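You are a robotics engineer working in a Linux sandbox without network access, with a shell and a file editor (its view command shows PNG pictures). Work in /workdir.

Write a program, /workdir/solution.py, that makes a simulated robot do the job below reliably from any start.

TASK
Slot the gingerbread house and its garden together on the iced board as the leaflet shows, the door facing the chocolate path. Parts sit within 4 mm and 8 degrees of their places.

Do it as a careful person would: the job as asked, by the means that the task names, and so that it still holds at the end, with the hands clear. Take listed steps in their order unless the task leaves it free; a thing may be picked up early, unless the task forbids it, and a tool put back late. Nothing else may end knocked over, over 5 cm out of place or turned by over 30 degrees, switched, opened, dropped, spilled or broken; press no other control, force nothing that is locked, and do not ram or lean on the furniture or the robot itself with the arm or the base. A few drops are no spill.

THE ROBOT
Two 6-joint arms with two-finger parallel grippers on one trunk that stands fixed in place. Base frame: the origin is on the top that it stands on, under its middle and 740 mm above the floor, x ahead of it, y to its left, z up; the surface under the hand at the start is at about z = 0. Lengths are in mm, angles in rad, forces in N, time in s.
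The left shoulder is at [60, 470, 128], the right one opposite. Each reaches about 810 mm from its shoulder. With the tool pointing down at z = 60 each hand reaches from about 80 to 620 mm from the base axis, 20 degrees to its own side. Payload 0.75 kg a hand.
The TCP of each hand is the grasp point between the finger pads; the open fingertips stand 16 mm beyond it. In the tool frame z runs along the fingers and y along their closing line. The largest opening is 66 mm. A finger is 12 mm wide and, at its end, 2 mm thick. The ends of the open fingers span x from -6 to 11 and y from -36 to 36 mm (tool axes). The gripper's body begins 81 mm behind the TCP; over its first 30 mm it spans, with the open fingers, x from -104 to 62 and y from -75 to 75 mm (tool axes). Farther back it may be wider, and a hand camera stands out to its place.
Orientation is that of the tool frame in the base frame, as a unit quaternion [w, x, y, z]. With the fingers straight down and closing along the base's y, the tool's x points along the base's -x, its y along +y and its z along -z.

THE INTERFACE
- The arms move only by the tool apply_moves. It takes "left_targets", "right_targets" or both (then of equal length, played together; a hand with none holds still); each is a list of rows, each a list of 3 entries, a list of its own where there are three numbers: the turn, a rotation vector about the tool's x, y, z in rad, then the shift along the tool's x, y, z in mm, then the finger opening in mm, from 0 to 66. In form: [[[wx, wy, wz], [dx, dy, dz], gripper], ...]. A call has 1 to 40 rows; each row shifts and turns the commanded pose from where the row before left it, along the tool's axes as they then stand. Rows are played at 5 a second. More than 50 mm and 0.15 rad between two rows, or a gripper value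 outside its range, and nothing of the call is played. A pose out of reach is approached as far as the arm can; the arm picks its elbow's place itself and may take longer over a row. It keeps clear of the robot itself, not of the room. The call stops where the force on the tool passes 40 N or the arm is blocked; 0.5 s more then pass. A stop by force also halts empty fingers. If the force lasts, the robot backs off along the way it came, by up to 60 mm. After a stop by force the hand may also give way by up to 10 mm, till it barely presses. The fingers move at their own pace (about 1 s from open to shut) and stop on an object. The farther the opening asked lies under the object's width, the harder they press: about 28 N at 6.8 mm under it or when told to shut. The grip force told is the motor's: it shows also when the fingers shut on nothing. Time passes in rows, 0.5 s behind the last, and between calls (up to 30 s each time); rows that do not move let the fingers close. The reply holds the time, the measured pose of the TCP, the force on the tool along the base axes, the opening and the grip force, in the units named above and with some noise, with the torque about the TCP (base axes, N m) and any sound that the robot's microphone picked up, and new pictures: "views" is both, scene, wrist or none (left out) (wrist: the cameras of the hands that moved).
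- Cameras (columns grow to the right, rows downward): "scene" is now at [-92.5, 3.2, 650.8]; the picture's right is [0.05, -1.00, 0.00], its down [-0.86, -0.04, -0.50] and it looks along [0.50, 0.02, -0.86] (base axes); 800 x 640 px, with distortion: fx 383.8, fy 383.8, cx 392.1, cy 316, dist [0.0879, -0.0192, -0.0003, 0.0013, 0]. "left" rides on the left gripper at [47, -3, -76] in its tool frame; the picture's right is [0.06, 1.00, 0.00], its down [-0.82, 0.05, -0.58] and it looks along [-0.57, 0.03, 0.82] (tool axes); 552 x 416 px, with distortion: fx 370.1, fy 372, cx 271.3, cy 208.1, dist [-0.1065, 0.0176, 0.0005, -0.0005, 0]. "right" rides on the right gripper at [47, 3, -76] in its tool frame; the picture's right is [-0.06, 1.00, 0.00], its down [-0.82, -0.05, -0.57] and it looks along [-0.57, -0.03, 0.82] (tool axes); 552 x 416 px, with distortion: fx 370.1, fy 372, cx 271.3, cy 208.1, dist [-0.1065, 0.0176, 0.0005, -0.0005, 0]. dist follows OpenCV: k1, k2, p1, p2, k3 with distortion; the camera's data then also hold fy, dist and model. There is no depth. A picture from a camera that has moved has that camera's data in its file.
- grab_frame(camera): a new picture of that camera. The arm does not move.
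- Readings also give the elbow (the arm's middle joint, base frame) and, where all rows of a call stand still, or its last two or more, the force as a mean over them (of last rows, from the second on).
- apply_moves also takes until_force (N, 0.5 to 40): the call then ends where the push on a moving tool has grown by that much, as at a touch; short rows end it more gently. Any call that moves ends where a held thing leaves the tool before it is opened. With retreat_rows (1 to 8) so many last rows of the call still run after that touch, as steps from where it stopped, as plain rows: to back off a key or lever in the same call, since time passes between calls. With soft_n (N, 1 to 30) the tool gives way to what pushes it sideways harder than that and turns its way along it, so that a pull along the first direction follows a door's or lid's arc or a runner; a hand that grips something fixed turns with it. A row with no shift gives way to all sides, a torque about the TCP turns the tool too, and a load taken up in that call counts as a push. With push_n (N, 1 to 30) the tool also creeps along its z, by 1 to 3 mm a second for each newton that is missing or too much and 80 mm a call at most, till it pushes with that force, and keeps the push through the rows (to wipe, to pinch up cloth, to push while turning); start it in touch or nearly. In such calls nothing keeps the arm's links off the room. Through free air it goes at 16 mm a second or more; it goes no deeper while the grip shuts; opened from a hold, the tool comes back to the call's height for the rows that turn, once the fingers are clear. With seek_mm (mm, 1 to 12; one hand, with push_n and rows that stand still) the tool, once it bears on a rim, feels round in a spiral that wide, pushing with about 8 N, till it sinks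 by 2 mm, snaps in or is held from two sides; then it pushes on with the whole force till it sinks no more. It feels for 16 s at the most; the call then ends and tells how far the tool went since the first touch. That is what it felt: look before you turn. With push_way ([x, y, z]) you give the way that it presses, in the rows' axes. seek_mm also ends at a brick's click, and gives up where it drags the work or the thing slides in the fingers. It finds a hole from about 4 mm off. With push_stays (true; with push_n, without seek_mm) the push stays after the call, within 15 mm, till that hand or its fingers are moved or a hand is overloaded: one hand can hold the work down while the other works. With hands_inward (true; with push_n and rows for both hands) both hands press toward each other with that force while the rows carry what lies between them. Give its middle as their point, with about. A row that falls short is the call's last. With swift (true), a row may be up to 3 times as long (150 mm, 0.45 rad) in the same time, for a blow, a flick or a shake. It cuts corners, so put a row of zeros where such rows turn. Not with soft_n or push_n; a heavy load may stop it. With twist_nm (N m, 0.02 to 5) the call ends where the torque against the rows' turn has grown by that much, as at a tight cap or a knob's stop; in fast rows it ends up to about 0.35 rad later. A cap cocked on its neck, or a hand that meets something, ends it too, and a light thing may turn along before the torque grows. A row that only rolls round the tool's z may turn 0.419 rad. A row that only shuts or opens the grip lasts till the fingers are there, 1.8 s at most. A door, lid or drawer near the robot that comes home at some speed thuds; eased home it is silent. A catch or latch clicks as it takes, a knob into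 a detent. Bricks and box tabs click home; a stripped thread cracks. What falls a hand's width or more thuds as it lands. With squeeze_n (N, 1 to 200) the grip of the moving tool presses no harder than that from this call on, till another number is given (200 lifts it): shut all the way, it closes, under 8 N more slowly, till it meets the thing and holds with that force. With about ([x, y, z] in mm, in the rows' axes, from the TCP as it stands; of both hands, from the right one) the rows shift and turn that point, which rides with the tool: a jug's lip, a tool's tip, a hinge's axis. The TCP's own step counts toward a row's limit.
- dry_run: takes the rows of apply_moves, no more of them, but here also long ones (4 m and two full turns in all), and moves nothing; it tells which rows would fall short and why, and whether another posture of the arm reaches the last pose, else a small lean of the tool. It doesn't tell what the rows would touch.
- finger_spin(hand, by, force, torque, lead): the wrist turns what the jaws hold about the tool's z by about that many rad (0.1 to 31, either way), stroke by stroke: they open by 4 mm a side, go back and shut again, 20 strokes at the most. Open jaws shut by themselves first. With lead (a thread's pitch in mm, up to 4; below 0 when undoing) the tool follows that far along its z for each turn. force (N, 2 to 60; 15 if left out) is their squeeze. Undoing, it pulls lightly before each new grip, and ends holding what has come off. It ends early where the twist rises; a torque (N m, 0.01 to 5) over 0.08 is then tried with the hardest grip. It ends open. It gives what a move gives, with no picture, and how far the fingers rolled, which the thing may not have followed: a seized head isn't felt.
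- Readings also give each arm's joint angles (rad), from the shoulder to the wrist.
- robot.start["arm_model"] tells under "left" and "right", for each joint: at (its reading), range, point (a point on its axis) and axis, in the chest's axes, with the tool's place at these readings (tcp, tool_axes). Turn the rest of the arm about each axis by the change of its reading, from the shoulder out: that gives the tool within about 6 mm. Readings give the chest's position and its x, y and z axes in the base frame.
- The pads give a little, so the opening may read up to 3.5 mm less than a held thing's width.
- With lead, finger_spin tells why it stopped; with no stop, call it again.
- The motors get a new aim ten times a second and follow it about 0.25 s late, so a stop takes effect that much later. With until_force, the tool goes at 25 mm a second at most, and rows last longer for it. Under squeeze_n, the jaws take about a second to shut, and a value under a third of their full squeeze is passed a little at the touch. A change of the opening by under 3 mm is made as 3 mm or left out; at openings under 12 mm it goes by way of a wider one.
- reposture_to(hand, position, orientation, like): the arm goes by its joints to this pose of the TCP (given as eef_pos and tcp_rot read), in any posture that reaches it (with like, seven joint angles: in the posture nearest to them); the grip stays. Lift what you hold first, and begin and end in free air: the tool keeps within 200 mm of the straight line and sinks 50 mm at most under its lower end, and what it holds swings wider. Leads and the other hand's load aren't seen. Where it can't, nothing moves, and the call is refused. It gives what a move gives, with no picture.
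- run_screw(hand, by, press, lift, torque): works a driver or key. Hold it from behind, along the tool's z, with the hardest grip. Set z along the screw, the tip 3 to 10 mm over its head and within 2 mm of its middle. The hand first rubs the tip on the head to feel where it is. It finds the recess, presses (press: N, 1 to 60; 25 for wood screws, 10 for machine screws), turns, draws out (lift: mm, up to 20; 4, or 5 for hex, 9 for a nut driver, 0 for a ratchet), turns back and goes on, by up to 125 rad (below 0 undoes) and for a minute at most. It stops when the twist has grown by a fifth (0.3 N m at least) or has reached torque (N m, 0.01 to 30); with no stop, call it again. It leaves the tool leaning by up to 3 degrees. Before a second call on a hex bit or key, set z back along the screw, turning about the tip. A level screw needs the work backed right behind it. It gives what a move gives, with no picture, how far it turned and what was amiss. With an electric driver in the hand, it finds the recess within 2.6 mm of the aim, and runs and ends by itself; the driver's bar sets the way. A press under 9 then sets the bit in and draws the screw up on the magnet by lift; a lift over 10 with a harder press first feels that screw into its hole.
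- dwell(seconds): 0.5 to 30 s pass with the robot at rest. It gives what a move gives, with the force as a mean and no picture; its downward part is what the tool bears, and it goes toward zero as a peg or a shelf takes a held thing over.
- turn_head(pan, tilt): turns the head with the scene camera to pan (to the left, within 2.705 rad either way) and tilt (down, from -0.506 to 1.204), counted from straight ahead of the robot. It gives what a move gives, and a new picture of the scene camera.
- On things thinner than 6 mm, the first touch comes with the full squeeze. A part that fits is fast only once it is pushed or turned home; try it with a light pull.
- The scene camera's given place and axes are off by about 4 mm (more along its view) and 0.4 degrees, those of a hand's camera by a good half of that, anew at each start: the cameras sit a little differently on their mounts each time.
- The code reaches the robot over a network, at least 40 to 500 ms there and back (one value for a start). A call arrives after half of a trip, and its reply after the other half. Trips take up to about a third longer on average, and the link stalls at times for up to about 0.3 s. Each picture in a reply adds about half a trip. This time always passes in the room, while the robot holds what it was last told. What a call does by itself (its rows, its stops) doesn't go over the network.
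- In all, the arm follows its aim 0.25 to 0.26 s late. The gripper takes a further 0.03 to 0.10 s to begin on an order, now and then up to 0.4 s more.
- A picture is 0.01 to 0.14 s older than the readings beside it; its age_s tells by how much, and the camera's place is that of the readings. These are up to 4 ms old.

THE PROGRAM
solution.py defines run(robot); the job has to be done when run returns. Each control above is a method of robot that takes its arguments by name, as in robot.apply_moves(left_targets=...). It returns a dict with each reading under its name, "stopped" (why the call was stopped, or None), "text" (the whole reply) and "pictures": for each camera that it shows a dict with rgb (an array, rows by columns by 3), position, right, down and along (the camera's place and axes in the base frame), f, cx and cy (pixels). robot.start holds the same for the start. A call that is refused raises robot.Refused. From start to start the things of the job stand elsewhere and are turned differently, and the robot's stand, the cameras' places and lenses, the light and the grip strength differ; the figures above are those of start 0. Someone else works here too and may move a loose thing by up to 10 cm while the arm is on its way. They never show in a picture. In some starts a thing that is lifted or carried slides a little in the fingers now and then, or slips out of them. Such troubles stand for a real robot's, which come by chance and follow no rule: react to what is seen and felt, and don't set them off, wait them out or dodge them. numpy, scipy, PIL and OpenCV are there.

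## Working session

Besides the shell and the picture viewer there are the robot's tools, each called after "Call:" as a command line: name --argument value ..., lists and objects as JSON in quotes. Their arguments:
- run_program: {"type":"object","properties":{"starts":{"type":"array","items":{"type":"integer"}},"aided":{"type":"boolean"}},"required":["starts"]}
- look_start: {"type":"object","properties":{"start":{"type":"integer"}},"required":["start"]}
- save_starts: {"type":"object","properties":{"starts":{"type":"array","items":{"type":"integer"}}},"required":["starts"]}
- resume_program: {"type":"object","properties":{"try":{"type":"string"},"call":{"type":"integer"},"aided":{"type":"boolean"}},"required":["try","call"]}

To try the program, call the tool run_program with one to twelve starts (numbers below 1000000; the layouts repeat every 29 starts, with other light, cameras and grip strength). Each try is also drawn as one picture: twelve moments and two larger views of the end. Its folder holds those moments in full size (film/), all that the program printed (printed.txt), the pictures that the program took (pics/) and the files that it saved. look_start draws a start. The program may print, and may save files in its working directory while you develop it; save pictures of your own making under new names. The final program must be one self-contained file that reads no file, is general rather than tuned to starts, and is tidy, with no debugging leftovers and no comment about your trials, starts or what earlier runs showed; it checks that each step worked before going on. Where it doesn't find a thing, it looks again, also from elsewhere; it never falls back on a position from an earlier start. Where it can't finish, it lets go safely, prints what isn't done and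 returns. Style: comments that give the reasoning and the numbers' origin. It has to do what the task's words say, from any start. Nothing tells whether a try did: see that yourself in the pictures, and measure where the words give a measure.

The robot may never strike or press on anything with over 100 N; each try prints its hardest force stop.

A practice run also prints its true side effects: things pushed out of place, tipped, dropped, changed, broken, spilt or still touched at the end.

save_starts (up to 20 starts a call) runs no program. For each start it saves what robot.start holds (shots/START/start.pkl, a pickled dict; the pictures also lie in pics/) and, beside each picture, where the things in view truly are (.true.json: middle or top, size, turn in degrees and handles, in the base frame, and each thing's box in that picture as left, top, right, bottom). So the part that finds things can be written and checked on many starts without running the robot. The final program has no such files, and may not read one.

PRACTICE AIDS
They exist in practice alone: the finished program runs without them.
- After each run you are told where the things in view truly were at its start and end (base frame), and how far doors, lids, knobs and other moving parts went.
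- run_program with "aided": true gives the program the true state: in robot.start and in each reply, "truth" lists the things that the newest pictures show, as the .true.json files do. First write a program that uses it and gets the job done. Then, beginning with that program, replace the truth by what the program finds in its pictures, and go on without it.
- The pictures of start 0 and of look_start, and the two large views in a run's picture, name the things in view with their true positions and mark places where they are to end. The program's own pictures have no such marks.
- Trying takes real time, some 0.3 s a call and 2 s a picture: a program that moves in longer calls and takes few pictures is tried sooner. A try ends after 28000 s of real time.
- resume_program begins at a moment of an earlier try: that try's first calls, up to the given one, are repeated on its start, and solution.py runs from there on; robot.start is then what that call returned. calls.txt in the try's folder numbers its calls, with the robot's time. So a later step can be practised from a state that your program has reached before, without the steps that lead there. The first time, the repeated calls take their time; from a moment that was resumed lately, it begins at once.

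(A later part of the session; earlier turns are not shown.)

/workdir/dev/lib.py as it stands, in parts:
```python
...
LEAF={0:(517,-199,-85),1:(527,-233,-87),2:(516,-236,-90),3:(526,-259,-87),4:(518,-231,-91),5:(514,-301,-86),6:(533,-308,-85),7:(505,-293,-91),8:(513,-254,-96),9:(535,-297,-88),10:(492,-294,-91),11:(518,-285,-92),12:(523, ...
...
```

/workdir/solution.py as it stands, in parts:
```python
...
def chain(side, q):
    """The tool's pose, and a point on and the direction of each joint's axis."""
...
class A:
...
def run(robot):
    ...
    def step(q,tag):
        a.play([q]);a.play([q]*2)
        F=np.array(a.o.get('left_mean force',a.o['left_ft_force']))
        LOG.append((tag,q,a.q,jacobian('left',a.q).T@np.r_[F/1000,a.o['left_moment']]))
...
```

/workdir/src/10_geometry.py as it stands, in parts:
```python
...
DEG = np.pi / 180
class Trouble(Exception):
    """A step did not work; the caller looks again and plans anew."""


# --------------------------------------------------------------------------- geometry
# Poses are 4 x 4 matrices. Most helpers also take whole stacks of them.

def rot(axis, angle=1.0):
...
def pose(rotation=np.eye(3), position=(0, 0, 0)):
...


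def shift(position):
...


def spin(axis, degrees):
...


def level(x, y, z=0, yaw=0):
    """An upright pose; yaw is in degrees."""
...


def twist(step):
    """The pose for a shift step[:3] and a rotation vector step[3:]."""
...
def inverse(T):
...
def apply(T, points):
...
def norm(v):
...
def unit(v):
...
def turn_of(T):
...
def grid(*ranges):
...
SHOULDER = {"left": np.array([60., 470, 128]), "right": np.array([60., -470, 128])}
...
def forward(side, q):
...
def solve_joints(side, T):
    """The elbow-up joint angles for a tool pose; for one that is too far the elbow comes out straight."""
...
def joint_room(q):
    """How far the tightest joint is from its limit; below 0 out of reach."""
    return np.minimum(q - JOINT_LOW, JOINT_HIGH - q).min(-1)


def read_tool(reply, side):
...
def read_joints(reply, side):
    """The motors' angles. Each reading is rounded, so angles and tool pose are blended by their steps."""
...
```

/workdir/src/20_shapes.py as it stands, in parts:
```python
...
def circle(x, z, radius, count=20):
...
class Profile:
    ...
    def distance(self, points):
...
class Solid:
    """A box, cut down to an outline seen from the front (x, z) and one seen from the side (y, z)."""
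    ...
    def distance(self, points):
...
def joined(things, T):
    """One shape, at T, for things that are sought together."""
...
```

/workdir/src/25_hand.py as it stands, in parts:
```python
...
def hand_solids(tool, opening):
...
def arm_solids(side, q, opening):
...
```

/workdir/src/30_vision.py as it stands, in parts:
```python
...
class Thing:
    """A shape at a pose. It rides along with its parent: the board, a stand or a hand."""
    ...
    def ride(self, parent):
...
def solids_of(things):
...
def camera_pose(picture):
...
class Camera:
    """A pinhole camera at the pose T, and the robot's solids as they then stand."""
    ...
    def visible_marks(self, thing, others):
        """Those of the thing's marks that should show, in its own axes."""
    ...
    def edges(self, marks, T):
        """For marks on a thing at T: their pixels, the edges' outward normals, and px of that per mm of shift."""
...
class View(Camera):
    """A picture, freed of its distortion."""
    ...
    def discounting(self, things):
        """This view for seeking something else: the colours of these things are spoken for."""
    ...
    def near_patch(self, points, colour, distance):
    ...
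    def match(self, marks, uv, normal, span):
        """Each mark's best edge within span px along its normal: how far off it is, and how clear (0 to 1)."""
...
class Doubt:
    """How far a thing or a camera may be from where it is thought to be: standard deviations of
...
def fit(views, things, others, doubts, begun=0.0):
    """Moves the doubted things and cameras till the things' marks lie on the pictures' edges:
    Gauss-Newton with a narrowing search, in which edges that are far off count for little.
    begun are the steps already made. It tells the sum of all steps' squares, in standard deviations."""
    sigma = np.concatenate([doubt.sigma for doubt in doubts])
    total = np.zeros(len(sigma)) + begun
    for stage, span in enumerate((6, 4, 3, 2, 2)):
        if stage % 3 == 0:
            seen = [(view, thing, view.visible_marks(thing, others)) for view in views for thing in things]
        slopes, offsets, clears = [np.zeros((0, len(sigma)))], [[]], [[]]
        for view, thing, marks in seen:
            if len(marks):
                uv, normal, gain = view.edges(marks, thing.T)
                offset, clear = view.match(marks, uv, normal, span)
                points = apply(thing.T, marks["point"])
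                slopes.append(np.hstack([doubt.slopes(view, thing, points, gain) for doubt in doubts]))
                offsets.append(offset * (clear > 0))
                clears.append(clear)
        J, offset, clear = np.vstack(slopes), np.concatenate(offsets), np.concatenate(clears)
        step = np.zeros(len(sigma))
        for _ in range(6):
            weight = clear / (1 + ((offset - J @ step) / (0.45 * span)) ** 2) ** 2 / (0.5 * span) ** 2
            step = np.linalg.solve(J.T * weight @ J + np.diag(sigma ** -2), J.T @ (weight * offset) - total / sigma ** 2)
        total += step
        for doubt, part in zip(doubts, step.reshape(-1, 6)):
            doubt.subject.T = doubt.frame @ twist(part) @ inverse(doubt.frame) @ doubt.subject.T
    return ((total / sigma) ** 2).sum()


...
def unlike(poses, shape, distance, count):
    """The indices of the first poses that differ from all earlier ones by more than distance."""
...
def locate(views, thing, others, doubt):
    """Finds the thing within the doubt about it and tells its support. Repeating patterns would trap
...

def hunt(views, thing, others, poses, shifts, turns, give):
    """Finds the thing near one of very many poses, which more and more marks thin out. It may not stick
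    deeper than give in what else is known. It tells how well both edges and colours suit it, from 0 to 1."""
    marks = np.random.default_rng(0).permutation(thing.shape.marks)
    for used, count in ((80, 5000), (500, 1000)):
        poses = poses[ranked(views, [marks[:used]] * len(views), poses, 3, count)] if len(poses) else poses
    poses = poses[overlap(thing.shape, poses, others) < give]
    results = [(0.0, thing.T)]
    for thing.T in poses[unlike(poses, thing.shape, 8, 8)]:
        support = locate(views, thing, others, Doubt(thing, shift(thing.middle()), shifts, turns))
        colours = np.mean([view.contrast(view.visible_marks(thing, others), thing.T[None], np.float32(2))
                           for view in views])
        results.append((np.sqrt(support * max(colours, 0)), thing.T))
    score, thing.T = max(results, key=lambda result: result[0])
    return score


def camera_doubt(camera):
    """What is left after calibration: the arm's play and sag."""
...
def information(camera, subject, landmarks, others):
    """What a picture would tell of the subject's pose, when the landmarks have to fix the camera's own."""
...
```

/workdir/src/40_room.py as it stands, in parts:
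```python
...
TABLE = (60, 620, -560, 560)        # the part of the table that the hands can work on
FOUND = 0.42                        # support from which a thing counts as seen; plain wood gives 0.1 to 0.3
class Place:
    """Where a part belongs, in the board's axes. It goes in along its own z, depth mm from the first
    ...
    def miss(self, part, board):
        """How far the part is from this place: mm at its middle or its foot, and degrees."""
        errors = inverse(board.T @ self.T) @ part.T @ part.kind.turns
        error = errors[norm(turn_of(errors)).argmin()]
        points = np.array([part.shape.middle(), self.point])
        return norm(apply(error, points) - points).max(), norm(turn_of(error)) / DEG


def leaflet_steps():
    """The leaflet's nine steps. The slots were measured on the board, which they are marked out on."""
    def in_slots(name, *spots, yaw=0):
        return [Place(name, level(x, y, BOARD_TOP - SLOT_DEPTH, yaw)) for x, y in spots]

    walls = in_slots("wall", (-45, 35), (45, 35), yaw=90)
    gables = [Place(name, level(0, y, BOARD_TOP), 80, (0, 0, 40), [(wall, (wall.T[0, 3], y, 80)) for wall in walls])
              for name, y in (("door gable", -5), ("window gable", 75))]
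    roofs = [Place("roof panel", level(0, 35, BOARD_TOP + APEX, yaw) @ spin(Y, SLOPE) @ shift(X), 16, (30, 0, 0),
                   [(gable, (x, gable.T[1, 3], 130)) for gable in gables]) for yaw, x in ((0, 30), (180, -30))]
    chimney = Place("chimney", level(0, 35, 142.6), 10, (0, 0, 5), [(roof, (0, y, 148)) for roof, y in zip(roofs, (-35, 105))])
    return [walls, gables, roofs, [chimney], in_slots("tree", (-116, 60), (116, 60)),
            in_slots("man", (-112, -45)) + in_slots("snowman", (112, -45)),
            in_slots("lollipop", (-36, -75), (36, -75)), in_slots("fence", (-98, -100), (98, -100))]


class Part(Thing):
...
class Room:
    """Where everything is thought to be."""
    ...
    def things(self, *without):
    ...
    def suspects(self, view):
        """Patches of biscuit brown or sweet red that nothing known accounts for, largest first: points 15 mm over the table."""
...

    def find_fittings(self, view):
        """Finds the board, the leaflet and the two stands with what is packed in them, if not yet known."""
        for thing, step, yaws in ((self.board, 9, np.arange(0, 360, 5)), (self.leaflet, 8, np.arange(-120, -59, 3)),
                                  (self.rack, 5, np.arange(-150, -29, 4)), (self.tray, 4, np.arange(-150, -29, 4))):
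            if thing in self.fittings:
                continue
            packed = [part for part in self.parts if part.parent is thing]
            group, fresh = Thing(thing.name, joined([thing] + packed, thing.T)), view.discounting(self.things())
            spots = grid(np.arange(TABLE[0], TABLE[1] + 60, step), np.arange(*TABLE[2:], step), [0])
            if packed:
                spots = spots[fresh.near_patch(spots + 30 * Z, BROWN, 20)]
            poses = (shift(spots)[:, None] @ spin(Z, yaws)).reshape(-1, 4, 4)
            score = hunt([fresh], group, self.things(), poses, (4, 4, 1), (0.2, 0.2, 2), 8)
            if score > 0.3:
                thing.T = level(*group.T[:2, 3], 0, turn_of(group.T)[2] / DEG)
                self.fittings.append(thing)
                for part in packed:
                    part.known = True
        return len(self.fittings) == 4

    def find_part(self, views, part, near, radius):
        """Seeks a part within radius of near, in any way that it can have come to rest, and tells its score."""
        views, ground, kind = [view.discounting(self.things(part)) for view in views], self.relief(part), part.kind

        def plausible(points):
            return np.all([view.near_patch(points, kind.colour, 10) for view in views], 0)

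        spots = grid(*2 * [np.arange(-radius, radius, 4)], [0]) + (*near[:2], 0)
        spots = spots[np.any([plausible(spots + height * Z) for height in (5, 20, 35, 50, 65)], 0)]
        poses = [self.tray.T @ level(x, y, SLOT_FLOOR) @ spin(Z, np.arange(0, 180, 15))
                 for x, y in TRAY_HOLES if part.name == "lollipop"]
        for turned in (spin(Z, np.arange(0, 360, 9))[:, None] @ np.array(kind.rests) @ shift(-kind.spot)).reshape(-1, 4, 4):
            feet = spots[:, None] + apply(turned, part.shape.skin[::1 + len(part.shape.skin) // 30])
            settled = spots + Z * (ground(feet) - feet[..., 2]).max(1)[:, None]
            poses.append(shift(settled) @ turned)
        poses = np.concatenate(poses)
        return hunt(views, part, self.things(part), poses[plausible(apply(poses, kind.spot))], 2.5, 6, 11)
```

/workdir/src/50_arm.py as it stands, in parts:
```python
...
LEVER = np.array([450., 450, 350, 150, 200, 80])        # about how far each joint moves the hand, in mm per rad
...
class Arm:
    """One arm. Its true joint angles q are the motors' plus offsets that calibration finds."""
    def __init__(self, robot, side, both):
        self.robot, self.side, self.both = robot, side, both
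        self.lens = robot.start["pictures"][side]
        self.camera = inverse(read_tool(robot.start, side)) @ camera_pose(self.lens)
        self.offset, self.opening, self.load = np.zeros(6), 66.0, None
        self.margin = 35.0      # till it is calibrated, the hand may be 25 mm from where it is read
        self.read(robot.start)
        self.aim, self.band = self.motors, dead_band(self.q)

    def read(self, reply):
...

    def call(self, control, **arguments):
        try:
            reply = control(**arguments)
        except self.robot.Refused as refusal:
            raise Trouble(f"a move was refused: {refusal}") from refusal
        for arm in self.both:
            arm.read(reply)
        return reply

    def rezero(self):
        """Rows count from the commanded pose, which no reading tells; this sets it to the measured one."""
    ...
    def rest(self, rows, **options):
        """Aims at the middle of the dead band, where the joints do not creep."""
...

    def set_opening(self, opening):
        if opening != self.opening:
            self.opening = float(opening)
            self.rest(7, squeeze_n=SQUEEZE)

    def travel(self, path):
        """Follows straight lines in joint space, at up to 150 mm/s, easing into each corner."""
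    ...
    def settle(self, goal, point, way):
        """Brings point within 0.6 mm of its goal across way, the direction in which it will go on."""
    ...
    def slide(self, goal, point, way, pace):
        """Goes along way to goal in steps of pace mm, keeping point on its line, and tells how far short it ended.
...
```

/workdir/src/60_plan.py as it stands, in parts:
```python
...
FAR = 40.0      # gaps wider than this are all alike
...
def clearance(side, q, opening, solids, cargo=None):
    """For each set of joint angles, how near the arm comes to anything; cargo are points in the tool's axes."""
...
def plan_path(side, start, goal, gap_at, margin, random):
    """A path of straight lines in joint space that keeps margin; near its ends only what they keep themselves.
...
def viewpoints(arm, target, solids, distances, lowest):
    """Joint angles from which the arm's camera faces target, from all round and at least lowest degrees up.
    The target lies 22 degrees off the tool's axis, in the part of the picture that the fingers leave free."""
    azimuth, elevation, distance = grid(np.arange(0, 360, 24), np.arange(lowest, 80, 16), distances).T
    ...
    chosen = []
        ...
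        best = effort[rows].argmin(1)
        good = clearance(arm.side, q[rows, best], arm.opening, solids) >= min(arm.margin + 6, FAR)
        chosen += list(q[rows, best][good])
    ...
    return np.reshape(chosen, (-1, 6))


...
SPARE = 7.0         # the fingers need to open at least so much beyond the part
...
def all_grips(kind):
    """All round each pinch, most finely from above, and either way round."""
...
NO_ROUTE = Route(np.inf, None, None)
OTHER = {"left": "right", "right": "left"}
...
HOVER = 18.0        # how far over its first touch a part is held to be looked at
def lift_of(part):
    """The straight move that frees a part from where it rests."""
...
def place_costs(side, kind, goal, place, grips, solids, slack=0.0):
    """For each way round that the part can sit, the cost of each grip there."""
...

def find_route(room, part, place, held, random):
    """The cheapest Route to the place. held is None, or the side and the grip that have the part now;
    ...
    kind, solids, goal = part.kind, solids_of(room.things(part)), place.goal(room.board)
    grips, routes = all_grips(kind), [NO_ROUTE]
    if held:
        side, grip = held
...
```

```bash
cd /workdir; cat > src/70_team.py <<'E'
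# --------------------------------------------------------------------------- looking and learning

PARK = {side: solve_joints(side, pose(np.diag([-1., 1, -1]), (300, y, 290))) for side, y in (("left", 390), ("right", -390))}
# What calibration has to find for each arm, with its likely size: the joints' offsets
# (rad; the wrist's make up the task's 2 to 6 degrees) and the camera's seat (mm, rad).
ARM_ERRORS = np.array([0.02, 0.015, 0.015, 0.045, 0.045, 0.045, 2, 2, 2, 0.004, 0.004, 0.004])
BOARD_ERRORS = np.array([6, 6, 0.01, 1e-4, 1e-4, 0.03])


def camera_at(arm, motors, errors):
    return forward(arm.side, motors + errors[..., :6]) @ arm.mount @ twist(errors[..., 6:])


def drift(T, point):
    """The shift of point and the turn that the motion T makes."""
    return np.concatenate([apply(T, point) - point, turn_of(T)], -1)


def slab(height):
    return [(Solid((TABLE[0] + 100, TABLE[2], 0), (TABLE[1], TABLE[3], height)), np.eye(4))]


class Team:
    """Both arms and the cameras, and what they have learnt about the room."""

    def __init__(self, robot):
        self.robot, self.room, self.random, self.arms = robot, Room(), np.random.default_rng(0), []
        self.arms += [Arm(robot, side, self.arms) for side in OTHER]
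        self.unseen = []                    # stands in for things that are not found yet
        self.scene_seat = np.eye(4)

    def other(self, arm):
        return self.arms[arm is self.arms[0]]

    def obstacles(self, arm, *without):
        return solids_of(self.room.things(arm.load, *without)) + self.other(arm).solids() + self.unseen

    def go(self, arm, q, opening=None):
        """Travels to these joint angles; the fingers are at the narrower of the two openings meanwhile."""
        opening = arm.opening if opening is None else opening
        arm.set_opening(min(opening, arm.opening))
        if q is not PARK[arm.side]:
            self.make_way(arm, np.linspace(arm.q, q, 12))
        solids = self.obstacles(arm)
        path = plan_path(arm.side, arm.q, q, lambda at: arm.clearance(at, solids), arm.margin, self.random)
        if path is None:
            raise NoWay(f"the {arm.side} arm finds no clear way")
        arm.travel(path)
        arm.set_opening(opening)

    def park(self, arm):
        if norm((arm.q - PARK[arm.side]) * LEVER) > 40:
            self.go(arm, PARK[arm.side])

    def make_way(self, arm, q):
        """Parks the other arm if it is idle and near to any of these joint angles of this one."""
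        other = self.other(arm)
        if not other.load and (arm.clearance(q, other.solids()) < np.minimum(arm.clearance(q, []), 35)).any():
            self.park(other)

    def view(self, picture, T):
        return View(picture, T, [solid for arm in self.arms for solid in arm.solids()])

    def look(self, arm):
        picture = arm.rest(1, views="wrist")["pictures"][arm.side]
        return self.view(picture, arm.T @ arm.camera)

    def overview(self, pan=0.0, tilt=1.0):
        picture = self.arms[0].call(self.robot.turn_head, pan=pan, tilt=tilt)["pictures"]["scene"]
        return self.view(picture, camera_pose(picture) @ self.scene_seat)

    def prospects(self, arm, subject, landmarks, distances, lowest, keep_clear=()):
        """The arm's viewpoints on the subject, and what each would tell."""
        options = viewpoints(arm, subject.middle(), self.obstacles(arm) + list(keep_clear), distances, lowest)
        others, body = self.room.things(), self.other(arm).solids()
        cameras = (Camera(arm.lens, T @ arm.camera, hand_solids(T, 66) + body) for T in forward(arm.side, options))
        return options, np.reshape([information(camera, subject, landmarks, others) for camera in cameras], (-1, 6, 6))

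    def tour(self, arm, options, gains, known, regret):
        """Visits one viewpoint after another, always the one that leaves the least regret, and yields its picture.
        known is the information at hand, and gains what each viewpoint adds to it."""
        while len(options):
            best = np.argmin(regret(known + gains) + norm((options - arm.q) * LEVER) / 3000)
            try:
                self.go(arm, options[best], 66)
                known = known + gains[best]
                yield self.look(arm)
            except NoWay:
                pass
            options, gains = np.delete(options, best, 0), np.delete(gains, best, 0)

    def observe(self, arm, subject, count, landmarks=(), views=(), keep_clear=(), distances=(150, 210), lowest=12):
        """Adds count close pictures of the subject to views; a turn weighs as much as the shift it makes 60 mm away."""
        options, gains = self.prospects(arm, subject, list(landmarks), distances, lowest, keep_clear)
        known = np.diag(np.repeat([4, 0.1], 3) ** -2) + sum(
            information(view, subject, list(landmarks), self.room.things()) for view in views)

        def regret(H):
            return np.sqrt(np.diagonal(np.linalg.inv(H), 0, 1, 2) @ np.repeat([1, 60 ** 2], 3))

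        return list(views) + list(itertools.islice(self.tour(arm, options, gains, known, regret), count))

    def calibrate(self):
        """Each hand photographs the board in five postures, chosen to tell its errors apart. The board's
        place and both arms' errors are then those with which all these pictures agree."""
        board, sightings = self.room.board, []
        middle, first_guess = board.middle(), board.T
        for arm in self.arms:
            options, gains = self.prospects(arm, board, [], (230,), 44)
            moved = camera_at(arm, options[:, None], np.diag(ARM_ERRORS)) @ inverse(camera_at(arm, options, np.zeros(12)))[:, None]
            slopes = drift(moved.reshape(-1, 4, 4), middle).reshape(-1, 12, 6)
            gains = 8 * slopes @ gains @ np.swapaxes(slopes, 1, 2)
            tour = self.tour(arm, options, gains, np.eye(12), lambda H: -np.linalg.slogdet(H)[1] / 10)
            for view in itertools.islice(tour, 9):
                seen = Thing("board", board.shape, board.T)
                astray = twist(self.random.normal(size=(20000, 6)) * np.repeat([10, 3 * DEG], 3))
                if hunt([view], seen, [], view.T @ astray @ inverse(view.T) @ board.T, 4, 2, np.inf, 4) > 0.5:
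                    weight = np.linalg.cholesky(8 * information(view, seen, [], []))
                    sightings.append((arm, arm.motors, inverse(view.T) @ seen.T, weight))
                    self.adjust(sightings, first_guess)
                if sum(sighting[0] is arm for sighting in sightings) == 5:
                    break
            else:
                raise Trouble(f"the {arm.side} hand's camera does not find the board")
            self.park(arm)
        for arm in self.arms:
            arm.margin = 14.0

    def adjust(self, sightings, first_guess):
        board, middle = self.room.board, self.room.board.middle()

        def unpack(x):
            errors = x * np.r_[ARM_ERRORS, ARM_ERRORS, BOARD_ERRORS]
            return dict(zip(self.arms, (errors[:12], errors[12:24]))), first_guess @ twist(errors[24:])

        def residuals(x):
            errors, T = unpack(x)
            return np.concatenate([x] + [drift(camera_at(arm, motors, errors[arm]) @ seen @ inverse(T), middle) @ weight
                                         for arm, motors, seen, weight in sightings])

        errors, board.T = unpack(least_squares(residuals, np.zeros(30), loss="soft_l1", f_scale=2).x)
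        for arm in self.arms:
            arm.offset, arm.camera = errors[arm][:6], arm.mount @ twist(errors[arm][6:])

    def register(self, view, shifts=1.5, turns=0.4):
        """Corrects the camera's pose by the board in its picture."""
        board = self.room.board
        seen, others = Thing("board", board.shape, board.T), self.room.things(board)
        if len(view.visible_marks(seen, others)) > 25:
            if locate([view], seen, others, Doubt(seen, view.T, shifts, turns)) < 0.35:
                raise Trouble("the board is not where it was")
            view.T = board.T @ inverse(seen.T) @ view.T

    def pinpoint(self, views, part, frame, shifts, turns):
        """Corrects the part's pose by the pictures; if they suit it poorly, it is sought farther off."""
        others, before, results = self.room.things(), part.T, []
        for widen in (1, 2.5):
            part.T = before
            doubt = Doubt(part, frame, np.multiply(shifts, widen), np.multiply(turns, widen))
            results.append((locate(views, part, others, doubt) - 0.02 * widen, part.T))
            if results[0][0] > 0.6:
                break
        support, T = max(results, key=lambda result: result[0])
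        part.T = T if support > FOUND else before
        return support > FOUND

    def begin(self):
        """Nothing but the leaflet is over 130 mm high, so the arms can get out of the picture once that is found."""
        for arm in self.arms:
            arm.rezero()
        picture = self.robot.start["pictures"]["scene"]
        self.room.find_fitting(self.view(picture, camera_pose(picture)), self.room.leaflet)
        self.unseen = slab(130)
        self.find_fittings()
        self.unseen = slab(90)
        self.calibrate()
        view = self.overview()
        told = view.T
        self.register(view, 4, 0.4)
        self.scene_seat = inverse(told) @ view.T

    def find_fittings(self):
        room = self.room
        for arm in self.arms:
            self.park(arm)
        for pan, tilt in ((0, 1.0), (0.4, 0.9), (-0.4, 0.9), (0, 0.7)):
            view = self.overview(pan, tilt)
            if all([room.find_fitting(view, thing) for thing in (room.board, room.leaflet, room.rack, room.tray)]):
                return view
        raise Trouble("the board, the leaflet, the rack or the tray is not to be seen")

    def survey(self):
        """Checks everything in an overview, and goes close to each patch that could be a missing part."""
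        room, self.unseen = self.room, []
        views = [self.find_fittings()]
        for part in room.parts:
            if part.known and not isinstance(part.parent, Arm):
                support, count = views[0].support(part, room.things())
                if count > 20 and support < 0.2:
                    room.lose(part)
        self.unseen, visited = slab(90), [np.zeros(3)]
        while lost := [part for part in room.parts if not part.known]:
            spots = np.vstack([room.suspects(view) for view in views])
            spots = spots[norm(spots[:, None] - visited).min(1) > 25]
            if not len(spots) or len(visited) > 12:
                break
            visited.append(spots[0])
            arm = min(self.arms, key=lambda arm: norm(SHOULDER[arm.side] - spots[0]) + 400 * bool(arm.load))
            self.park(self.other(arm))
            close = self.observe(arm, Part("chimney", shift(spots[0] - 15 * Z)), 2, distances=(200, 240), lowest=44)
            views += close
            self.identify(close, lost, spots[0])
        self.unseen = []

    def identify(self, views, lost, spot):
        """Which of the lost parts lie near spot, as these pictures show."""
        room = self.room
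        for thing in (room.board, room.rack, room.tray):
            if views and norm(thing.middle() - spot) < 250:
                room.refit(views, thing)
        while views and lost:
            kinds = {part.name: part for part in lost}
            score, part = max(((room.find_part(views, part, spot, 50), part) for part in kinds.values()), key=lambda s: s[0])
            if score < 0.5:
                break
            room.note(part)
            lost = [other for other in lost if other is not part and other.name != part.name]
            break


E
cat > src/80_job.py <<'E'
# --------------------------------------------------------------------------- building

IN_HAND = (3, 1.5, 3), (3, 5, 3)        # mm and degrees by which a part may have moved in the fingers


class Builder(Team):
    """Takes parts, passes them on and slots them in."""

    def stand_off(self, arm, tool, least, opening, solids):
        """How far back along its axis the hand begins or ends a straight run to tool:
        least mm, or up to 42 more where that is farther from other things."""
        backs = least + np.arange(0, 43, 6)
        q = solve_joints(arm.side, tool @ shift(np.outer(-backs, Z)))
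        gap = np.where(joint_room(q) > 0, clearance(arm.side, q, opening, solids), -FAR)
        passable = np.minimum.accumulate(gap) >= min(gap[0], 6) - 1
        return backs[np.argmax(np.minimum(gap, 22) * passable - 99 * ~passable)]

    def opening_for(self, arm, part, grip):
        """As wide as the neighbours allow, so that the fingers pass the part with room to spare."""
        q = solve_joints(arm.side, part.T @ grip["T"] @ shift(np.outer([0, -0.5, -1], grip["back"] * Z)))
        solids = self.obstacles(arm, part)
        options = np.minimum(grip["width"] + SPARE + np.array([0, 3, 6, 10]), 66)
        gap = np.array([clearance(arm.side, q, opening, solids).min() for opening in options])
        return options[np.argmax(np.minimum(gap, (options - grip["width"]) / 2) + options / 100)]

    def take(self, arm, part, grip):
        """Grips a part that rests somewhere or that the other hand holds out."""
        giver = part.parent if isinstance(part.parent, Arm) else None
        tool = part.T @ grip["T"]
        self.make_way(arm, solve_joints(arm.side, np.array([tool, shift(lift_of(part)) @ tool])))
        opening = self.opening_for(arm, part, grip)
        back = self.stand_off(arm, tool, grip["back"], opening, self.obstacles(arm))
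        self.go(arm, solve_joints(arm.side, tool @ shift(-back * Z)), opening)
        views = [self.look(arm)]
        if giver:
            views.append(self.look(giver))
            found = self.pinpoint(views, part, giver.T @ shift(PINCH), *IN_HAND)
            fit(views, [part], self.room.things(), [Doubt(part, shift(part.middle()), 2, 2), camera_doubt(views[1])])
        else:
            found = self.pinpoint(views, part, shift(part.middle()), (2.5, 2.5, 1), 2.5)
        if not found:
            if not giver:
                self.room.lose(part)
            raise Trouble(f"the {part.name} is not where it was")
        tool = part.T @ grip["T"]
        way, arm.grip = tool[:3, 2], grip
        arm.settle(tool @ shift(-back * Z), PINCH, way)
        if arm.slide(tool, PINCH, way, 10) < 3:
            arm.set_opening(0)
        if not grip["width"] - 4.5 < arm.gap < grip["width"] + 3:
            arm.set_opening(opening)
            self.back_off(arm)
            raise Trouble(f"the fingers missed the {part.name}")
        lift = lift_of(part)
        self.room.pick(part, arm)
        if giver:
            self.let_go(giver)
        elif arm.slide(shift(lift) @ arm.T, PINCH, unit(lift), 7) > 6:
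            raise Trouble(f"the {part.name} does not come free")
        if not self.pinpoint([self.look(arm)], part, arm.T @ shift(PINCH), *IN_HAND):
            raise Trouble(f"the {part.name} is not seen in the hand")

    def let_go(self, arm):
        part, arm.load = arm.load, None
        if part.parent is arm:
            self.room.note(part)
        grip = arm.grip.copy()
        grip["T"] = inverse(part.T) @ arm.T
        arm.set_opening(self.opening_for(arm, part, grip))
        self.back_off(arm)

    def back_off(self, arm):
        """Draws the open fingers straight back from a part."""
        back = self.stand_off(arm, arm.T, arm.grip["back"], arm.opening, self.obstacles(arm))
        arm.slide(arm.T @ shift(-back * Z), PINCH, -arm.T[:3, 2], 10)
        arm.grip = None

    def hand_over(self, giver, route):
        part = giver.load
        self.go(giver, solve_joints(giver.side, route.via @ inverse(part.local)))
        self.take(self.other(giver), part, route.second)

    def measure(self, views, part, place, frame, shifts, turns):
        """Where the part and those it sits on are, all relative to the board as the same pictures show it."""
        room, anchors = self.room, [anchor.part for anchor, _ in place.anchors]
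        for view in views:
            self.register(view)
        doubts = [camera_doubt(view) for view in views] + [Doubt(a, shift(a.middle()), 0.7, 0.7) for a in anchors]
        if anchors:
            fit(views, [room.board] + anchors, room.things(), doubts)
        if not self.pinpoint(views, part, frame, shifts, turns):
            raise Trouble(f"the {part.name} is not seen where it should be")
        fit(views, [part, room.board] + anchors, room.things(), doubts + [Doubt(part, frame, shifts, turns)])

    def insert(self, arm, place):
        """Holds the part over its place, has the other hand look at it from two sides, and lowers it."""
        room, part, watcher = self.room, arm.load, self.other(arm)
        goal, landmarks = place.goal(room.board), [room.board] + [anchor.part for anchor, _ in place.anchors]
        costs = place_costs(arm.side, part.kind, goal, place, arm.held_by(), solids_of(room.things(part)), 0.06)
        part.T = part.T @ part.kind.turns[costs.argmin()]
        up, top = goal[:3, 2], place.depth + HOVER

        def tool_at(height):
            return shift(height * up) @ place.goal(room.board) @ inverse(part.local)

        def point():
            return apply(part.local, place.point)

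        def check(views, shifts=IN_HAND[0], turns=IN_HAND[1]):
            self.measure(views, part, place, arm.T @ shift(PINCH), shifts, turns)

        course = solve_joints(arm.side, np.array([tool_at(top), tool_at(0), tool_at(0) @ shift(-(arm.grip["back"] + 30) * Z)]))
        self.make_way(arm, course)
        self.go(arm, course[0])
        sweep = [solid for q in course[1:] for solid in arm_solids(arm.side, q, arm.gap + 17)] + part.solids(goal)
        for attempt in range(3):
            check(self.observe(watcher, part, 2, landmarks, [self.look(arm)], sweep))
            arm.settle(tool_at(place.depth + 6), point(), up)
            check([self.look(arm), self.look(watcher)], 0.7, 0.7)
            arm.settle(tool_at(place.depth + 5), point(), up)
            arm.slide(tool_at(0), point(), -up, 5)
            check([self.look(arm), self.look(watcher)])
            miss = arm.miss(tool_at(0), point())
            if miss @ -up < 2.5 and norm(miss) < 4:
                break
            arm.slide(shift((top + miss @ up) * up) @ arm.T, point(), up, 7)
        else:
            raise Trouble(f"the {part.name} does not go in")
        self.let_go(arm)
        self.measure(self.observe(watcher, part, 1, landmarks, [self.look(arm)]), part, place, shift(part.middle()), 1.5, 2)
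        room.note(part)

    def set_down(self, arm, T):
        self.insert(arm, Place(arm.load.name, inverse(self.room.board.T) @ T, 4, arm.load.shape.middle()))

    def advance(self, place):
        """The next move toward filling the place, planned from how things stand now."""
        room = self.room
        arm = next((arm for arm in self.arms if arm.load), None)
        if arm is None:
            parts = [place.part] if place.part else [p for p in room.parts if p.name == place.name and p.known and not p.place]
            routes = [(find_route(room, part, place, None), part) for part in parts]
            route, part = min(routes, key=lambda option: option[0].cost, default=(NO_ROUTE, None))
            if route is NO_ROUTE:
                raise Trouble(f"no {place.name} can be brought to its place")
            return self.take(self.arms[route.side == "right"], part, route.grip)
        route = find_route(room, arm.load, place, (arm.side, arm.held_by()))
        if route is NO_ROUTE:
            raise Trouble(f"the {place.name} cannot be brought to its place by this grip")
        if route.via is None:
            self.insert(arm, place)
        elif route.second is None:
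            self.set_down(arm, route.via)
        else:
            self.hand_over(arm, route)

    def recover(self):
        """Gets the hands out of wherever they stopped and looks at everything anew."""
        for arm in self.arms:
            if arm.load and arm.gap < arm.grip["width"] / 2:
                self.room.lose(arm.load)
                arm.load = arm.grip = None
        self.survey()

    def build(self):
        room = self.room
        self.begin()
        self.survey()
        for step in room.steps:
            for place in sorted(step, key=lambda place: -(room.board.T @ place.T)[:2, 3].sum()):
                troubles = 0
                while not place.done(room.board) and troubles < 3:
                    try:
                        self.advance(place)
                    except Trouble as trouble:
                        print(trouble)
                        troubles += 1
                        self.recover()
        for arm in self.arms:
            self.park(arm)


def run(robot):
    Builder(robot).build()
E
python3 - <<'E'
import re
def sub(f,a,b,n=1):
    s=open(f).read();assert s.count(a)>=1,(f,a);s=s.replace(a,b) if n==0 else s.replace(a,b,n);open(f,'w').write(s)
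sub('src/10_geometry.py','''plans anew."""
''','''plans anew."""


class NoWay(Trouble):
    """No path was found, and nothing has moved."""
''')
sub('src/30_vision.py','def hunt(views, thing, others, poses, shifts, turns, give):','def hunt(views, thing, others, poses, shifts, turns, give, tries=8):')
sub('src/30_vision.py','unlike(poses, thing.shape, 8, 8)','unlike(poses, thing.shape, 8, tries)')
sub('src/50_arm.py','''        self.camera = inverse(read_tool(robot.start, side)) @ camera_pose(self.lens)
        self.offset, self.opening, self.load = np.zeros(6), 66.0, None
''','''        self.camera = self.mount = inverse(read_tool(robot.start, side)) @ camera_pose(self.lens)
        self.offset, self.opening = np.zeros(6), 66.0
        self.load = self.grip = None
''')
sub('src/50_arm.py','''    def call(self''','''    def clearance(self, q, solids):
        cargo = None if self.load is None else apply(self.load.local, self.load.shape.skin)
        return clearance(self.side, q, max(self.opening, self.gap * bool(self.load)), solids, cargo)

    def held_by(self):
        """The grip as it has turned out, in an array of one."""
        grips = np.array([self.grip])
        grips["T"], grips["cost"] = inverse(self.load.local), 0
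        return grips

    def call(self''')
sub('src/60_plan.py','good = clearance(arm.side, q[rows, best], arm.opening, solids)','good = clearance(arm.side, q[rows, best], 66, solids)')
sub('src/60_plan.py','def find_route(room, part, place, held, random):','def find_route(room, part, place, held):')
sub('src/60_plan.py','''    grips, routes = all_grips(kind), [NO_ROUTE]
''','''    grips, routes, random = all_grips(kind), [NO_ROUTE], np.random.default_rng(0)
''')
s=open('src/40_room.py').read()
a=s.index('    def find_fittings(self, view):');b=s.index('    def find_part(')
s=s[:a]+'''    def pick(self, part, arm):
        self.lose(part)
        part.ride(arm)
        part.known, arm.load = True, part

    def lose(self, part):
        if part.place:
            part.place.part = part.place = None
        part.ride(None)
        part.known = False

    def note(self, part):
        """Notes what a part that is at rest rides on, and the place that it sits in."""
        self.lose(part)
        part.known = True
        for stand in (self.board, self.rack, self.tray):
            if stand.shape.solids[0][0].distance(apply(inverse(stand.T), part.middle() * (1, 1, 0))) < 1:
                part.ride(stand)
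        for place in itertools.chain(*self.steps):
            if place.name == part.name and not place.part and np.less(place.miss(part, self.board), (15, 20)).all():
                part.place, place.part = place, part

    def group(self, thing):
        """A fitting with all that rides on it as one thing, and the other things."""
        members = [thing] + [part for part in self.parts if part.parent is thing]
        return Thing(thing.name, joined(members, thing.T), thing.T), self.things(*members)

    def refit(self, views, thing):
        """Follows a small shift of a fitting, and tells if it was seen."""
        group, others = self.group(thing)
        seen = locate(views, group, others, Doubt(group, group.T, (3, 3, 0.05), (0.02, 0.02, 1))) > FOUND
        if seen:
            thing.T = level(*group.T[:2, 3], 0, turn_of(group.T)[2] / DEG)
        return seen

    def find_fitting(self, view, thing):
        """Finds the board, the leaflet or a stand in an overview, and tells if its place is known.
        A stand is told by what it carries; when it is empty, it no longer matters."""
        riders, stand = [part for part in self.parts if part.parent is thing], thing in (self.rack, self.tray)
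        if thing in self.fittings and (self.refit([view], thing) or stand and not riders):
            return True
        group, others = self.group(thing)
        view = view.discounting(others)
        step = 4.5 if stand else 8.5
        spots = grid(np.arange(TABLE[0], TABLE[1] + 60, step), np.arange(*TABLE[2:], step), [0])
        if stand:
            spots = spots[view.near_patch(spots + 30 * Z, BROWN, 20)]
        yaws = np.arange(0, 360, 5) if thing is self.board else np.arange(-135, -44, 3.5)
        poses = (shift(spots)[:, None] @ spin(Z, yaws)).reshape(-1, 4, 4)
        if hunt([view], group, others, poses, (4, 4, 1), (0.2, 0.2, 2), 8) > 0.3:
            thing.T = level(*group.T[:2, 3], 0, turn_of(group.T)[2] / DEG)
            self.fittings += [thing] * (thing not in self.fittings)
            for part in riders:
                part.known = True
        return thing in self.fittings

'''+s[b:]
s=s.replace('''        return norm(apply(error, points) - points).max(), norm(turn_of(error)) / DEG
''','''        return norm(apply(error, points) - points).max(), norm(turn_of(error)) / DEG

    def done(self, board):
        return self.part is not None and np.less(self.miss(self.part, board), (4, 8)).all()
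''')
open('src/40_room.py','w').write(s)
E
cat > dev/suffix.py <<'E'


# ---- development only
import pickle,time,glob,os,sys,traceback
np.set_printoptions(suppress=True,linewidth=220,precision=1)
CFG=dict(stop_after=None,only=None,verbose=1)
#CFG
class D: n=0;t=0;t0=time.time();truth=None;depth=0;k=0;shots=[];calls=[]
def P(*a): print('%4d %4.0f %4.0fs'%(D.n,D.t,time.time()-D.t0),' '*D.depth,*a,flush=True)
_call=Arm.call
def call(self,control,**k):
    r=_call(self,control,**k);D.n+=1;D.t=r['t'];D.last=r
    if r.get('truth') and r['pictures']: D.truth=r['truth']['things'] if isinstance(r['truth'],dict) else r['truth']
    D.calls.append((D.n,self.side,control.__name__,self.q.copy(),self.motors.copy(),self.aim.copy(),self.gap,r[self.side+'_ft_force']))
    if r['stopped'] or 'heard' in r['text'] or 'out of reach' in r['text']: P('!!',self.side,r['stopped'],[l for l in r['text'].split('\n') if 'heard' in l or 'reach' in l],r[self.side+'_ft_force'])
    return r
Arm.call=call
KEY={'wall':'side wall','man':'gingerbread man'}
def vs_truth(part):
    if not D.truth: return ''
    c=[t for t in D.truth if KEY.get(part.name,part.name) in t['name']]
    if not c: return 'no truth'
    t=min(c,key=lambda t:norm(t['centre']-part.middle()))
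    return 'est-true %s tilt %.0f/%.0f yaw %.0f/%.0f'%(part.middle()-t['centre'],np.degrees(np.arccos(part.T[2,2])),t['tilt'],np.degrees(np.arctan2(part.T[1,0],part.T[0,0])),t['yaw'])
def draw(view,things,others):
    im=view.rgb.copy()
    for t in things:
        m=view.visible_marks(t,others)
        if not len(m): continue
        uv,n,_=view.edges(m,t.T);off,cl=view.match(m,uv,n,2)
        for p,o,c in zip(uv,off,cl):
            cv2.circle(im,tuple(np.round(p*8).astype(int)),6,(0,255,0) if c>0 and abs(o)<.8 else (255,255,0) if c>0 else (255,0,255),-1,cv2.LINE_AA,3)
    return im
def state(b):
    r=b.room;fit_=[r.board,r.leaflet,r.rack,r.tray];pl=list(itertools.chain(*r.steps));owners=[None]+fit_+b.arms
    return dict(t=D.t,n=D.n,fit=[(f.T,f in r.fittings) for f in fit_],seat=b.scene_seat,
        parts=[(p.local,[o is p.parent for o in owners].index(True),p.known,pl.index(p.place) if p.place else None) for p in r.parts],
        arms=[dict({k:getattr(a,k) for k in 'offset camera mount opening grip margin aim band q T gap motors'.split()},load=r.parts.index(a.load) if a.load else None) for a in b.arms],
        extra={k:v for k,v in b.__dict__.items() if isinstance(v,(int,float,bool))})
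def restore(b,s):
    r=b.room;fit_=[r.board,r.leaflet,r.rack,r.tray];pl=list(itertools.chain(*r.steps));owners=[None]+fit_+b.arms
    for f,(T,k) in zip(fit_,s['fit']): f.T=T
    r.fittings=[f for f,(T,k) in zip(fit_,s['fit']) if k];b.scene_seat=s['seat']
    for p,(l,o,k,i) in zip(r.parts,s['parts']):
        p.parent,p.local,p.known,p.place=owners[o],l,k,None if i is None else pl[i]
        if i is not None: pl[i].part=p
    for a,d in zip(b.arms,s['arms']):
        a.__dict__.update(d);a.load=None if d['load'] is None else r.parts[d['load']]
    b.__dict__.update(s['extra'])
def keep(tag,views,things,**more):
    b=D.b;D.k+=1;name='dbg/%04d_%03d_%s'%(D.n,D.k,tag.replace(' ','_'))
    if not views: return
    ims=[draw(v,things,b.room.things()) for v in views];h=max(i.shape[0] for i in ims)
    cv2.imwrite(name+'.jpg',np.hstack([cv2.copyMakeBorder(i,0,h-i.shape[0],0,0,0) for i in ims])[...,::-1])
    pickle.dump(dict(state=state(b),views=[(v.raw,v.T,v.T0,v.qs) for v in views],truth=D.truth,**more),open(name+'.pkl','wb'))
_view=Team.view
def view(self,picture,T):
    v=_view(self,picture,T);v.T0=T;v.qs=[(a.side,a.q,a.gap) for a in self.arms]
    v.raw=dict(picture,rgb=cv2.imencode('.png',picture['rgb'])[1]);return v
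Team.view=view
def wrap(cls,name,before=None,after=None,indent=True):
    f=getattr(cls,name) if cls else globals()[name]
    def g(*a,**k):
        x=before(*a,**k) if before else None
        D.depth+=indent
        try: r=f(*a,**k)
        finally: D.depth-=indent
        if after: after(r,x,*a,**k)
        return r
    if cls: setattr(cls,name,g)
    else: globals()[name]=g
def dT(A,B,p):
    d=drift(A@inverse(B),p);return '%s %s'%(d[:3],d[3:]/DEG)
def sup(views,p): return ' '.join('%.2f/%d'%v.support(p,D.b.room.things()) for v in views)
def a_pin(r,x,b,views,part,*a):
    P('pin',part.name,r,sup(views,part),'moved',dT(part.T,x,part.middle()),vs_truth(part));keep('pin_'+part.name,views,[part],before=x,part=b.room.parts.index(part),args=a)
wrap(Team,'pinpoint',lambda b,v,p,*a:p.T,a_pin)
def a_meas(r,x,b,views,part,place,*a):
    P('measured',sup(views,part),'board',sup(views,b.room.board),'off goal',dT(part.T,place.goal(b.room.board),apply(part.T,place.point)),'miss %.1f %.1f'%place.miss(part,b.room.board),'cams',*['%.1f'%norm(drift(v.T@inverse(v.T0),part.middle())[:3]) for v in views])
wrap(Builder,'measure',None,a_meas)
def a_fp(r,x,room,views,part,near,*a):
    P('find',part.name,'%.2f'%r,part.middle(),vs_truth(part),'%.0fs'%(time.time()-x))
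    if r>.35: keep('find_'+part.name,views,[part],near=near)
wrap(Room,'find_part',lambda *a:time.time(),a_fp)
wrap(Room,'find_fitting',None,lambda r,x,room,v,t:P('fitting',t.name,r,t.T[:2,3],'%.1f'%(turn_of(t.T)[2]/DEG),'%.2f/%d'%v.support(room.group(t)[0],room.group(t)[1])))
wrap(Room,'lose',lambda room,p:sys._getframe(2).f_code.co_name not in('note','pick') and P('LOSE',p.name),None,0)
def a_adj(r,x,b,s,g):
    if len(s)%5==0:
        res=np.array([drift(forward(a.side,m+a.offset)@a.camera@seen@inverse(b.room.board.T),b.room.board.middle()) for a,m,seen,w in s])
        P('calib',*[(1000*a.offset,drift(inverse(a.mount)@a.camera,0*X)*np.repeat([1,1000],3)) for a in b.arms],'res',res.std(0)*np.repeat([10,1000],3),b.room.board.T[:2,3])
wrap(Team,'adjust',None,a_adj)
wrap(Team,'identify',lambda b,v,l,s,*a:P('identify at',s,len(v)))
def g2s(g): return '%s w%.0f z%s b%d'%(apply(g['T'],PINCH).round(),g['width'],g['T'][:3,2],g['back'])
wrap(None,'find_route',lambda *a:time.time(),lambda r,x,room,part,*a:P('route',part.name,r.side,'%.1f'%r.cost,g2s(r.grip) if r.side else '','' if r.via is None else r.via[:3,3],'' if r.second is None else g2s(r.second),'%.0fs'%(time.time()-x)))
wrap(Builder,'take',lambda b,a,p,g:P('TAKE',a.side,p.name,g2s(g)))
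wrap(Builder,'insert',lambda b,a,p:P('INSERT',a.side,p.name,p.T[:3,3]))
wrap(Builder,'recover',lambda b:P('RECOVER'))
wrap(Arm,'slide',lambda a,g,p,w,*r:(D.n,a.miss(g,p)@w),lambda r,x,a,g,p,w,*_:(CFG['verbose'] or r>1.5) and P('slide',a.side,'%.0f in %d, short %.1f, aside %.1f'%(x[1],D.n-x[0],r,norm(np.cross(a.miss(g,p),w))),'f',D.last[a.side+'_ft_force']))
wrap(Arm,'settle',lambda *a:D.n,lambda r,x,a,g,p,w:CFG['verbose'] and P('settle',a.side,D.n-x,a.miss(g,p),'%.1f'%(norm(turn_of(inverse(a.T)@g))/DEG)))
wrap(Arm,'travel',lambda *a:D.t,lambda r,x,a,path:CFG['verbose']>1 and P('travel',a.side,len(path),a.T[:3,3],'err',a.miss(forward(a.side,path[-1]),0*X),'%.0fs'%(D.t-x)))
wrap(Arm,'set_opening',lambda a,o:a.opening,lambda r,x,a,o:o==0 and P('shut',a.side,a.gap))
class Stop(Exception): pass
def b_adv(b,place):
    pickle.dump(state(b),open('state_%04d.pkl'%D.n,'wb'))
    if CFG['stop_after'] is not None and sum(p.place is not None for p in b.room.parts)>=CFG['stop_after']: raise Stop
wrap(Builder,'advance',b_adv,None,0)
def run(robot):
    os.makedirs('dbg',exist_ok=True)
    b=D.b=Builder(robot)
    if robot.start['t']>0:
        for f in sorted(glob.glob('/workdir/runs/*/state_*.pkl'))[::-1]:
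            s=pickle.load(open(f,'rb'))
            if abs(s['t']-robot.start['t'])<.01 and norm(s['arms'][0]['motors']-b.arms[0].motors)<.01: break
        else: print('no state');return
        print('restored',f);restore(b,s);D.n=s['n'];_s=b.survey
        b.begin=lambda:None
        def once(): b.survey=_s
        b.survey=once
    try: b.build()
    except Stop: pass
    except Exception: print(traceback.format_exc())
    for pl in itertools.chain(*b.room.steps): print('END',pl.name,pl.part and '%.1f %.1f'%pl.miss(pl.part,b.room.board),end='; ')
    P('finished');pickle.dump(D.calls,open('calls.pkl','wb'));print('\n'*3000)
E
cat > mk.sh <<'E'
#!/bin/bash
# mk.sh final | mk.sh "python dict updates"
cd /workdir; cat src/[1-8]*.py > solution.py
if [ "$1" != final ]; then sed "s/^#CFG/CFG.update($1)/" dev/suffix.py >> solution.py; fi
python3 -c "import ast;ast.parse(open('solution.py').read())"; wc -l solution.py
E
chmod +x mk.sh; sed -i 's/self.lens = robot.start\["pictures"\]\[side\]/self.lens = robot.start["pictures"][side]/' src/50_arm.py; ./mk.sh "stop_after=2,verbose=2"; python3 -m pyflakes solution.py 2>&1 | head
```

```text
2074 solution.py
python3.13: No module named pyflakes
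```

```bash
cd /workdir; python3 - <<'E'
s=open('dev/suffix.py').read()
s=s.replace("seat=b.scene_seat,","seat=b.scene_seat,lens={a.side:dict(a.lens,rgb=a.lens['rgb'].shape) for a in b.arms},")
s=s.replace("""    b=D.b=Builder(robot)
    if robot.start['t']>0:""","""    if robot.start['t']>0:""")
s=s.replace("norm(s['arms'][0]['motors']-b.arms[0].motors)<.01","norm(s['arms'][0]['motors']-read_joints(robot.start,'left'))<.01")
s=s.replace("""        print('restored',f);restore""","""        robot.start['pictures']={k:dict(v,rgb=np.zeros(v['rgb'],np.uint8)) for k,v in s['lens'].items()}
    b=D.b=Builder(robot)
    if robot.start['t']>0:
        print('restored',f);restore""")
open('dev/suffix.py','w').write(s)
E
./mk.sh "stop_after=2,verbose=2"; wc -l src/*
```

```text
2076 solution.py
   154 src/10_geometry.py
   309 src/20_shapes.py
    57 src/25_hand.py
   328 src/30_vision.py
   227 src/40_room.py
   149 src/50_arm.py
   313 src/60_plan.py
   230 src/70_team.py
   184 src/80_job.py
  1951 total
```

Call:
run_program --starts '[21]' --aided true

```text
start 21: the program ran to its end; ended at 2 s after 2 calls; force stops 0; side effects: none; picture: runs/017_start21/film.png
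truly, at the start (base frame, mm): iced house board middle [314.0, 43.0, 13.0], turned -89.0 degrees; gingerbread side wall middle [320.0, 396.0, 54.0], turned -84.0 degrees; door gable middle [370.0, 402.0, 67.0], turned -84.0 degrees; gingerbread roof panel middle [265.0, -325.0, 32.0], turned 0.0 degrees; biscuit tree middle [433.0, 288.0, 56.0], turned -84.0 degrees; biscuit fence middle [415.0, -197.0, 33.0], turned -90.0 degrees; lollipop middle [310.0, -169.0, 45.0], turned -90.0 degrees; gingerbread side wall middle [270.0, 391.0, 54.0], turned -84.0 degrees; window gable middle [419.0, 408.0, 67.0], turned -84.0 degrees; gingerbread roof panel middle [385.0, -325.0, 32.0], turned 0.0 degrees; biscuit tree middle [383.0, 283.0, 56.0], turned -84.0 degrees; biscuit fence middle [365.0, -197.0, 33.0], turned -90.0 degrees; lollipop middle [310.0, -222.0, 45.0], turned -90.0 degrees; gingerbread chimney middle [245.0, -195.0, 41.0], turned -90.0 degrees; gingerbread man middle [333.0, 277.0, 54.0], turned -84.0 degrees; biscuit snowman middle [284.0, 272.0, 54.0], turned -84.0 degrees
truly, at the end (base frame, mm): iced house board middle [314.0, 43.0, 13.0], turned -89.0 degrees; gingerbread side wall middle [320.0, 396.0, 54.0], turned -84.0 degrees; door gable middle [370.0, 402.0, 67.0], turned -84.0 degrees; gingerbread roof panel middle [265.0, -325.0, 32.0], turned 0.0 degrees; biscuit tree middle [433.0, 288.0, 56.0], turned -84.0 degrees; biscuit fence middle [415.0, -197.0, 33.0], turned -90.0 degrees; lollipop middle [310.0, -169.0, 45.0], turned -90.0 degrees; gingerbread side wall middle [270.0, 391.0, 54.0], turned -84.0 degrees; window gable middle [419.0, 408.0, 67.0], turned -84.0 degrees; gingerbread roof panel middle [385.0, -325.0, 32.0],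 turned 0.0 degrees; biscuit tree middle [383.0, 283.0, 56.0], turned -84.0 degrees; biscuit fence middle [365.0, -197.0, 33.0], turned -90.0 degrees; lollipop middle [310.0, -222.0, 45.0], turned -90.0 degrees; gingerbread chimney middle [245.0, -195.0, 41.0], turned -90.0 degrees; gingerbread man middle [333.0, 277.0, 54.0], turned -84.0 degrees; biscuit snowman middle [284.0, 272.0, 54.0], turned -84.0 degrees
```

```bash
cd /workdir; cat > pl <<'E'
#!/bin/bash
# pl [run dir glob]: printed log of the newest run
d=$(ls -d /workdir/runs/${1:-*} | tail -1); grep -v '^$' $d/printed.txt | cut -c1-${W:-230}
E
chmod +x pl; ./pl
```

```text
   2    2    2s  fitting leaflet True [ 525.7 -224. ] -91.7 0.65/426
Traceback (most recent call last):
  File "solution.py", line 2072, in run
    try: b.build()
         ~~~~~~~^^
  File "solution.py", line 1934, in build
    self.begin()
    ~~~~~~~~~~^^
  File "solution.py", line 1711, in begin
    self.find_fittings()
    ~~~~~~~~~~~~~~~~~~^^
  File "solution.py", line 1722, in find_fittings
    self.park(arm)
    ~~~~~~~~~^^^^^
  File "solution.py", line 1590, in park
    self.go(arm, PARK[arm.side])
    ~~~~~~~^^^^^^^^^^^^^^^^^^^^^
  File "solution.py", line 1584, in go
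    raise NoWay(f"the {arm.side} arm finds no clear way")
<run_path>.NoWay: the left arm finds no clear way
END wall None; END wall None; END door gable None; END window gable None; END roof panel None; END roof panel None; END chimney None; END tree None; END tree None; END man None; END snowman None; END lollipop None; END lollipop No
```

```bash
cd /workdir; cat > dev/p1.py <<'E'
from lib import *
class R: Refused=Exception
for n in map(int,sys.argv[1:]):
    r=R();r.start=pickle.load(open(f'shots/{n}/start.pkl','rb'));b=Builder(r)
    x,y,a=LEAF[n%29];b.room.leaflet.T=level(x,y,0,a);b.room.fittings=[b.room.leaflet];b.unseen=slab(130)
    for arm in b.arms:
        s=b.obstacles(arm);t=time.time()
        p=plan_path(arm.side,arm.q,PARK[arm.side],lambda q:arm.clearance(q,s),arm.margin,b.random)
        print(n,arm.side,p and len(p),arm.clearance(np.linspace(arm.q,PARK[arm.side],12),s).round(),'%.1f'%(time.time()-t))
        arm.q=PARK[arm.side]
E
export OMP_NUM_THREADS=1 OPENBLAS_NUM_THREADS=1; python3 dev/p1.py 21 0 3 6 9
```

```text
21 left None [-1. -1. -1. -1. -1. -1. -1. -1. -1. -1. 40. 40.] 0.1
21 right 3 [-1. -1. -1. -1. -1. -1. -1. 40. 40. 40. 40. 40.] 0.0
0 left None [-1. -1. -1. -1. -1. -1. -1. -1. -1. -1. 40. 40.] 0.1
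0 right 2 [40. 40. 40. 40. 40. 40. 40. 40. 40. 40. 40. 40.] 0.0
3 left 2 [31. 40. 40. 40. 40. 40. 40. 40. 40. 40. 40. 40.] 0.0
3 right 2 [40. 40. 40. 40. 40. 40. 40. 40. 40. 40. 40. 40.] 0.0
6 left 2 [32. 40. 40. 40. 40. 40. 40. 40. 40. 40. 40. 40.] 0.0
6 right None [-1. -1. -1. -1. -1. -1. -1. -1. -1. -1. 40. 40.] 0.1
9 left None [-1. -1. -1. -1. -1. -1. -1. -1. -1. -1. -1. 40.] 0.1
9 right None [-1. -1. -1. -1. -1. -1. -1. -1. -1. 40. 40. 40.] 0.1
```

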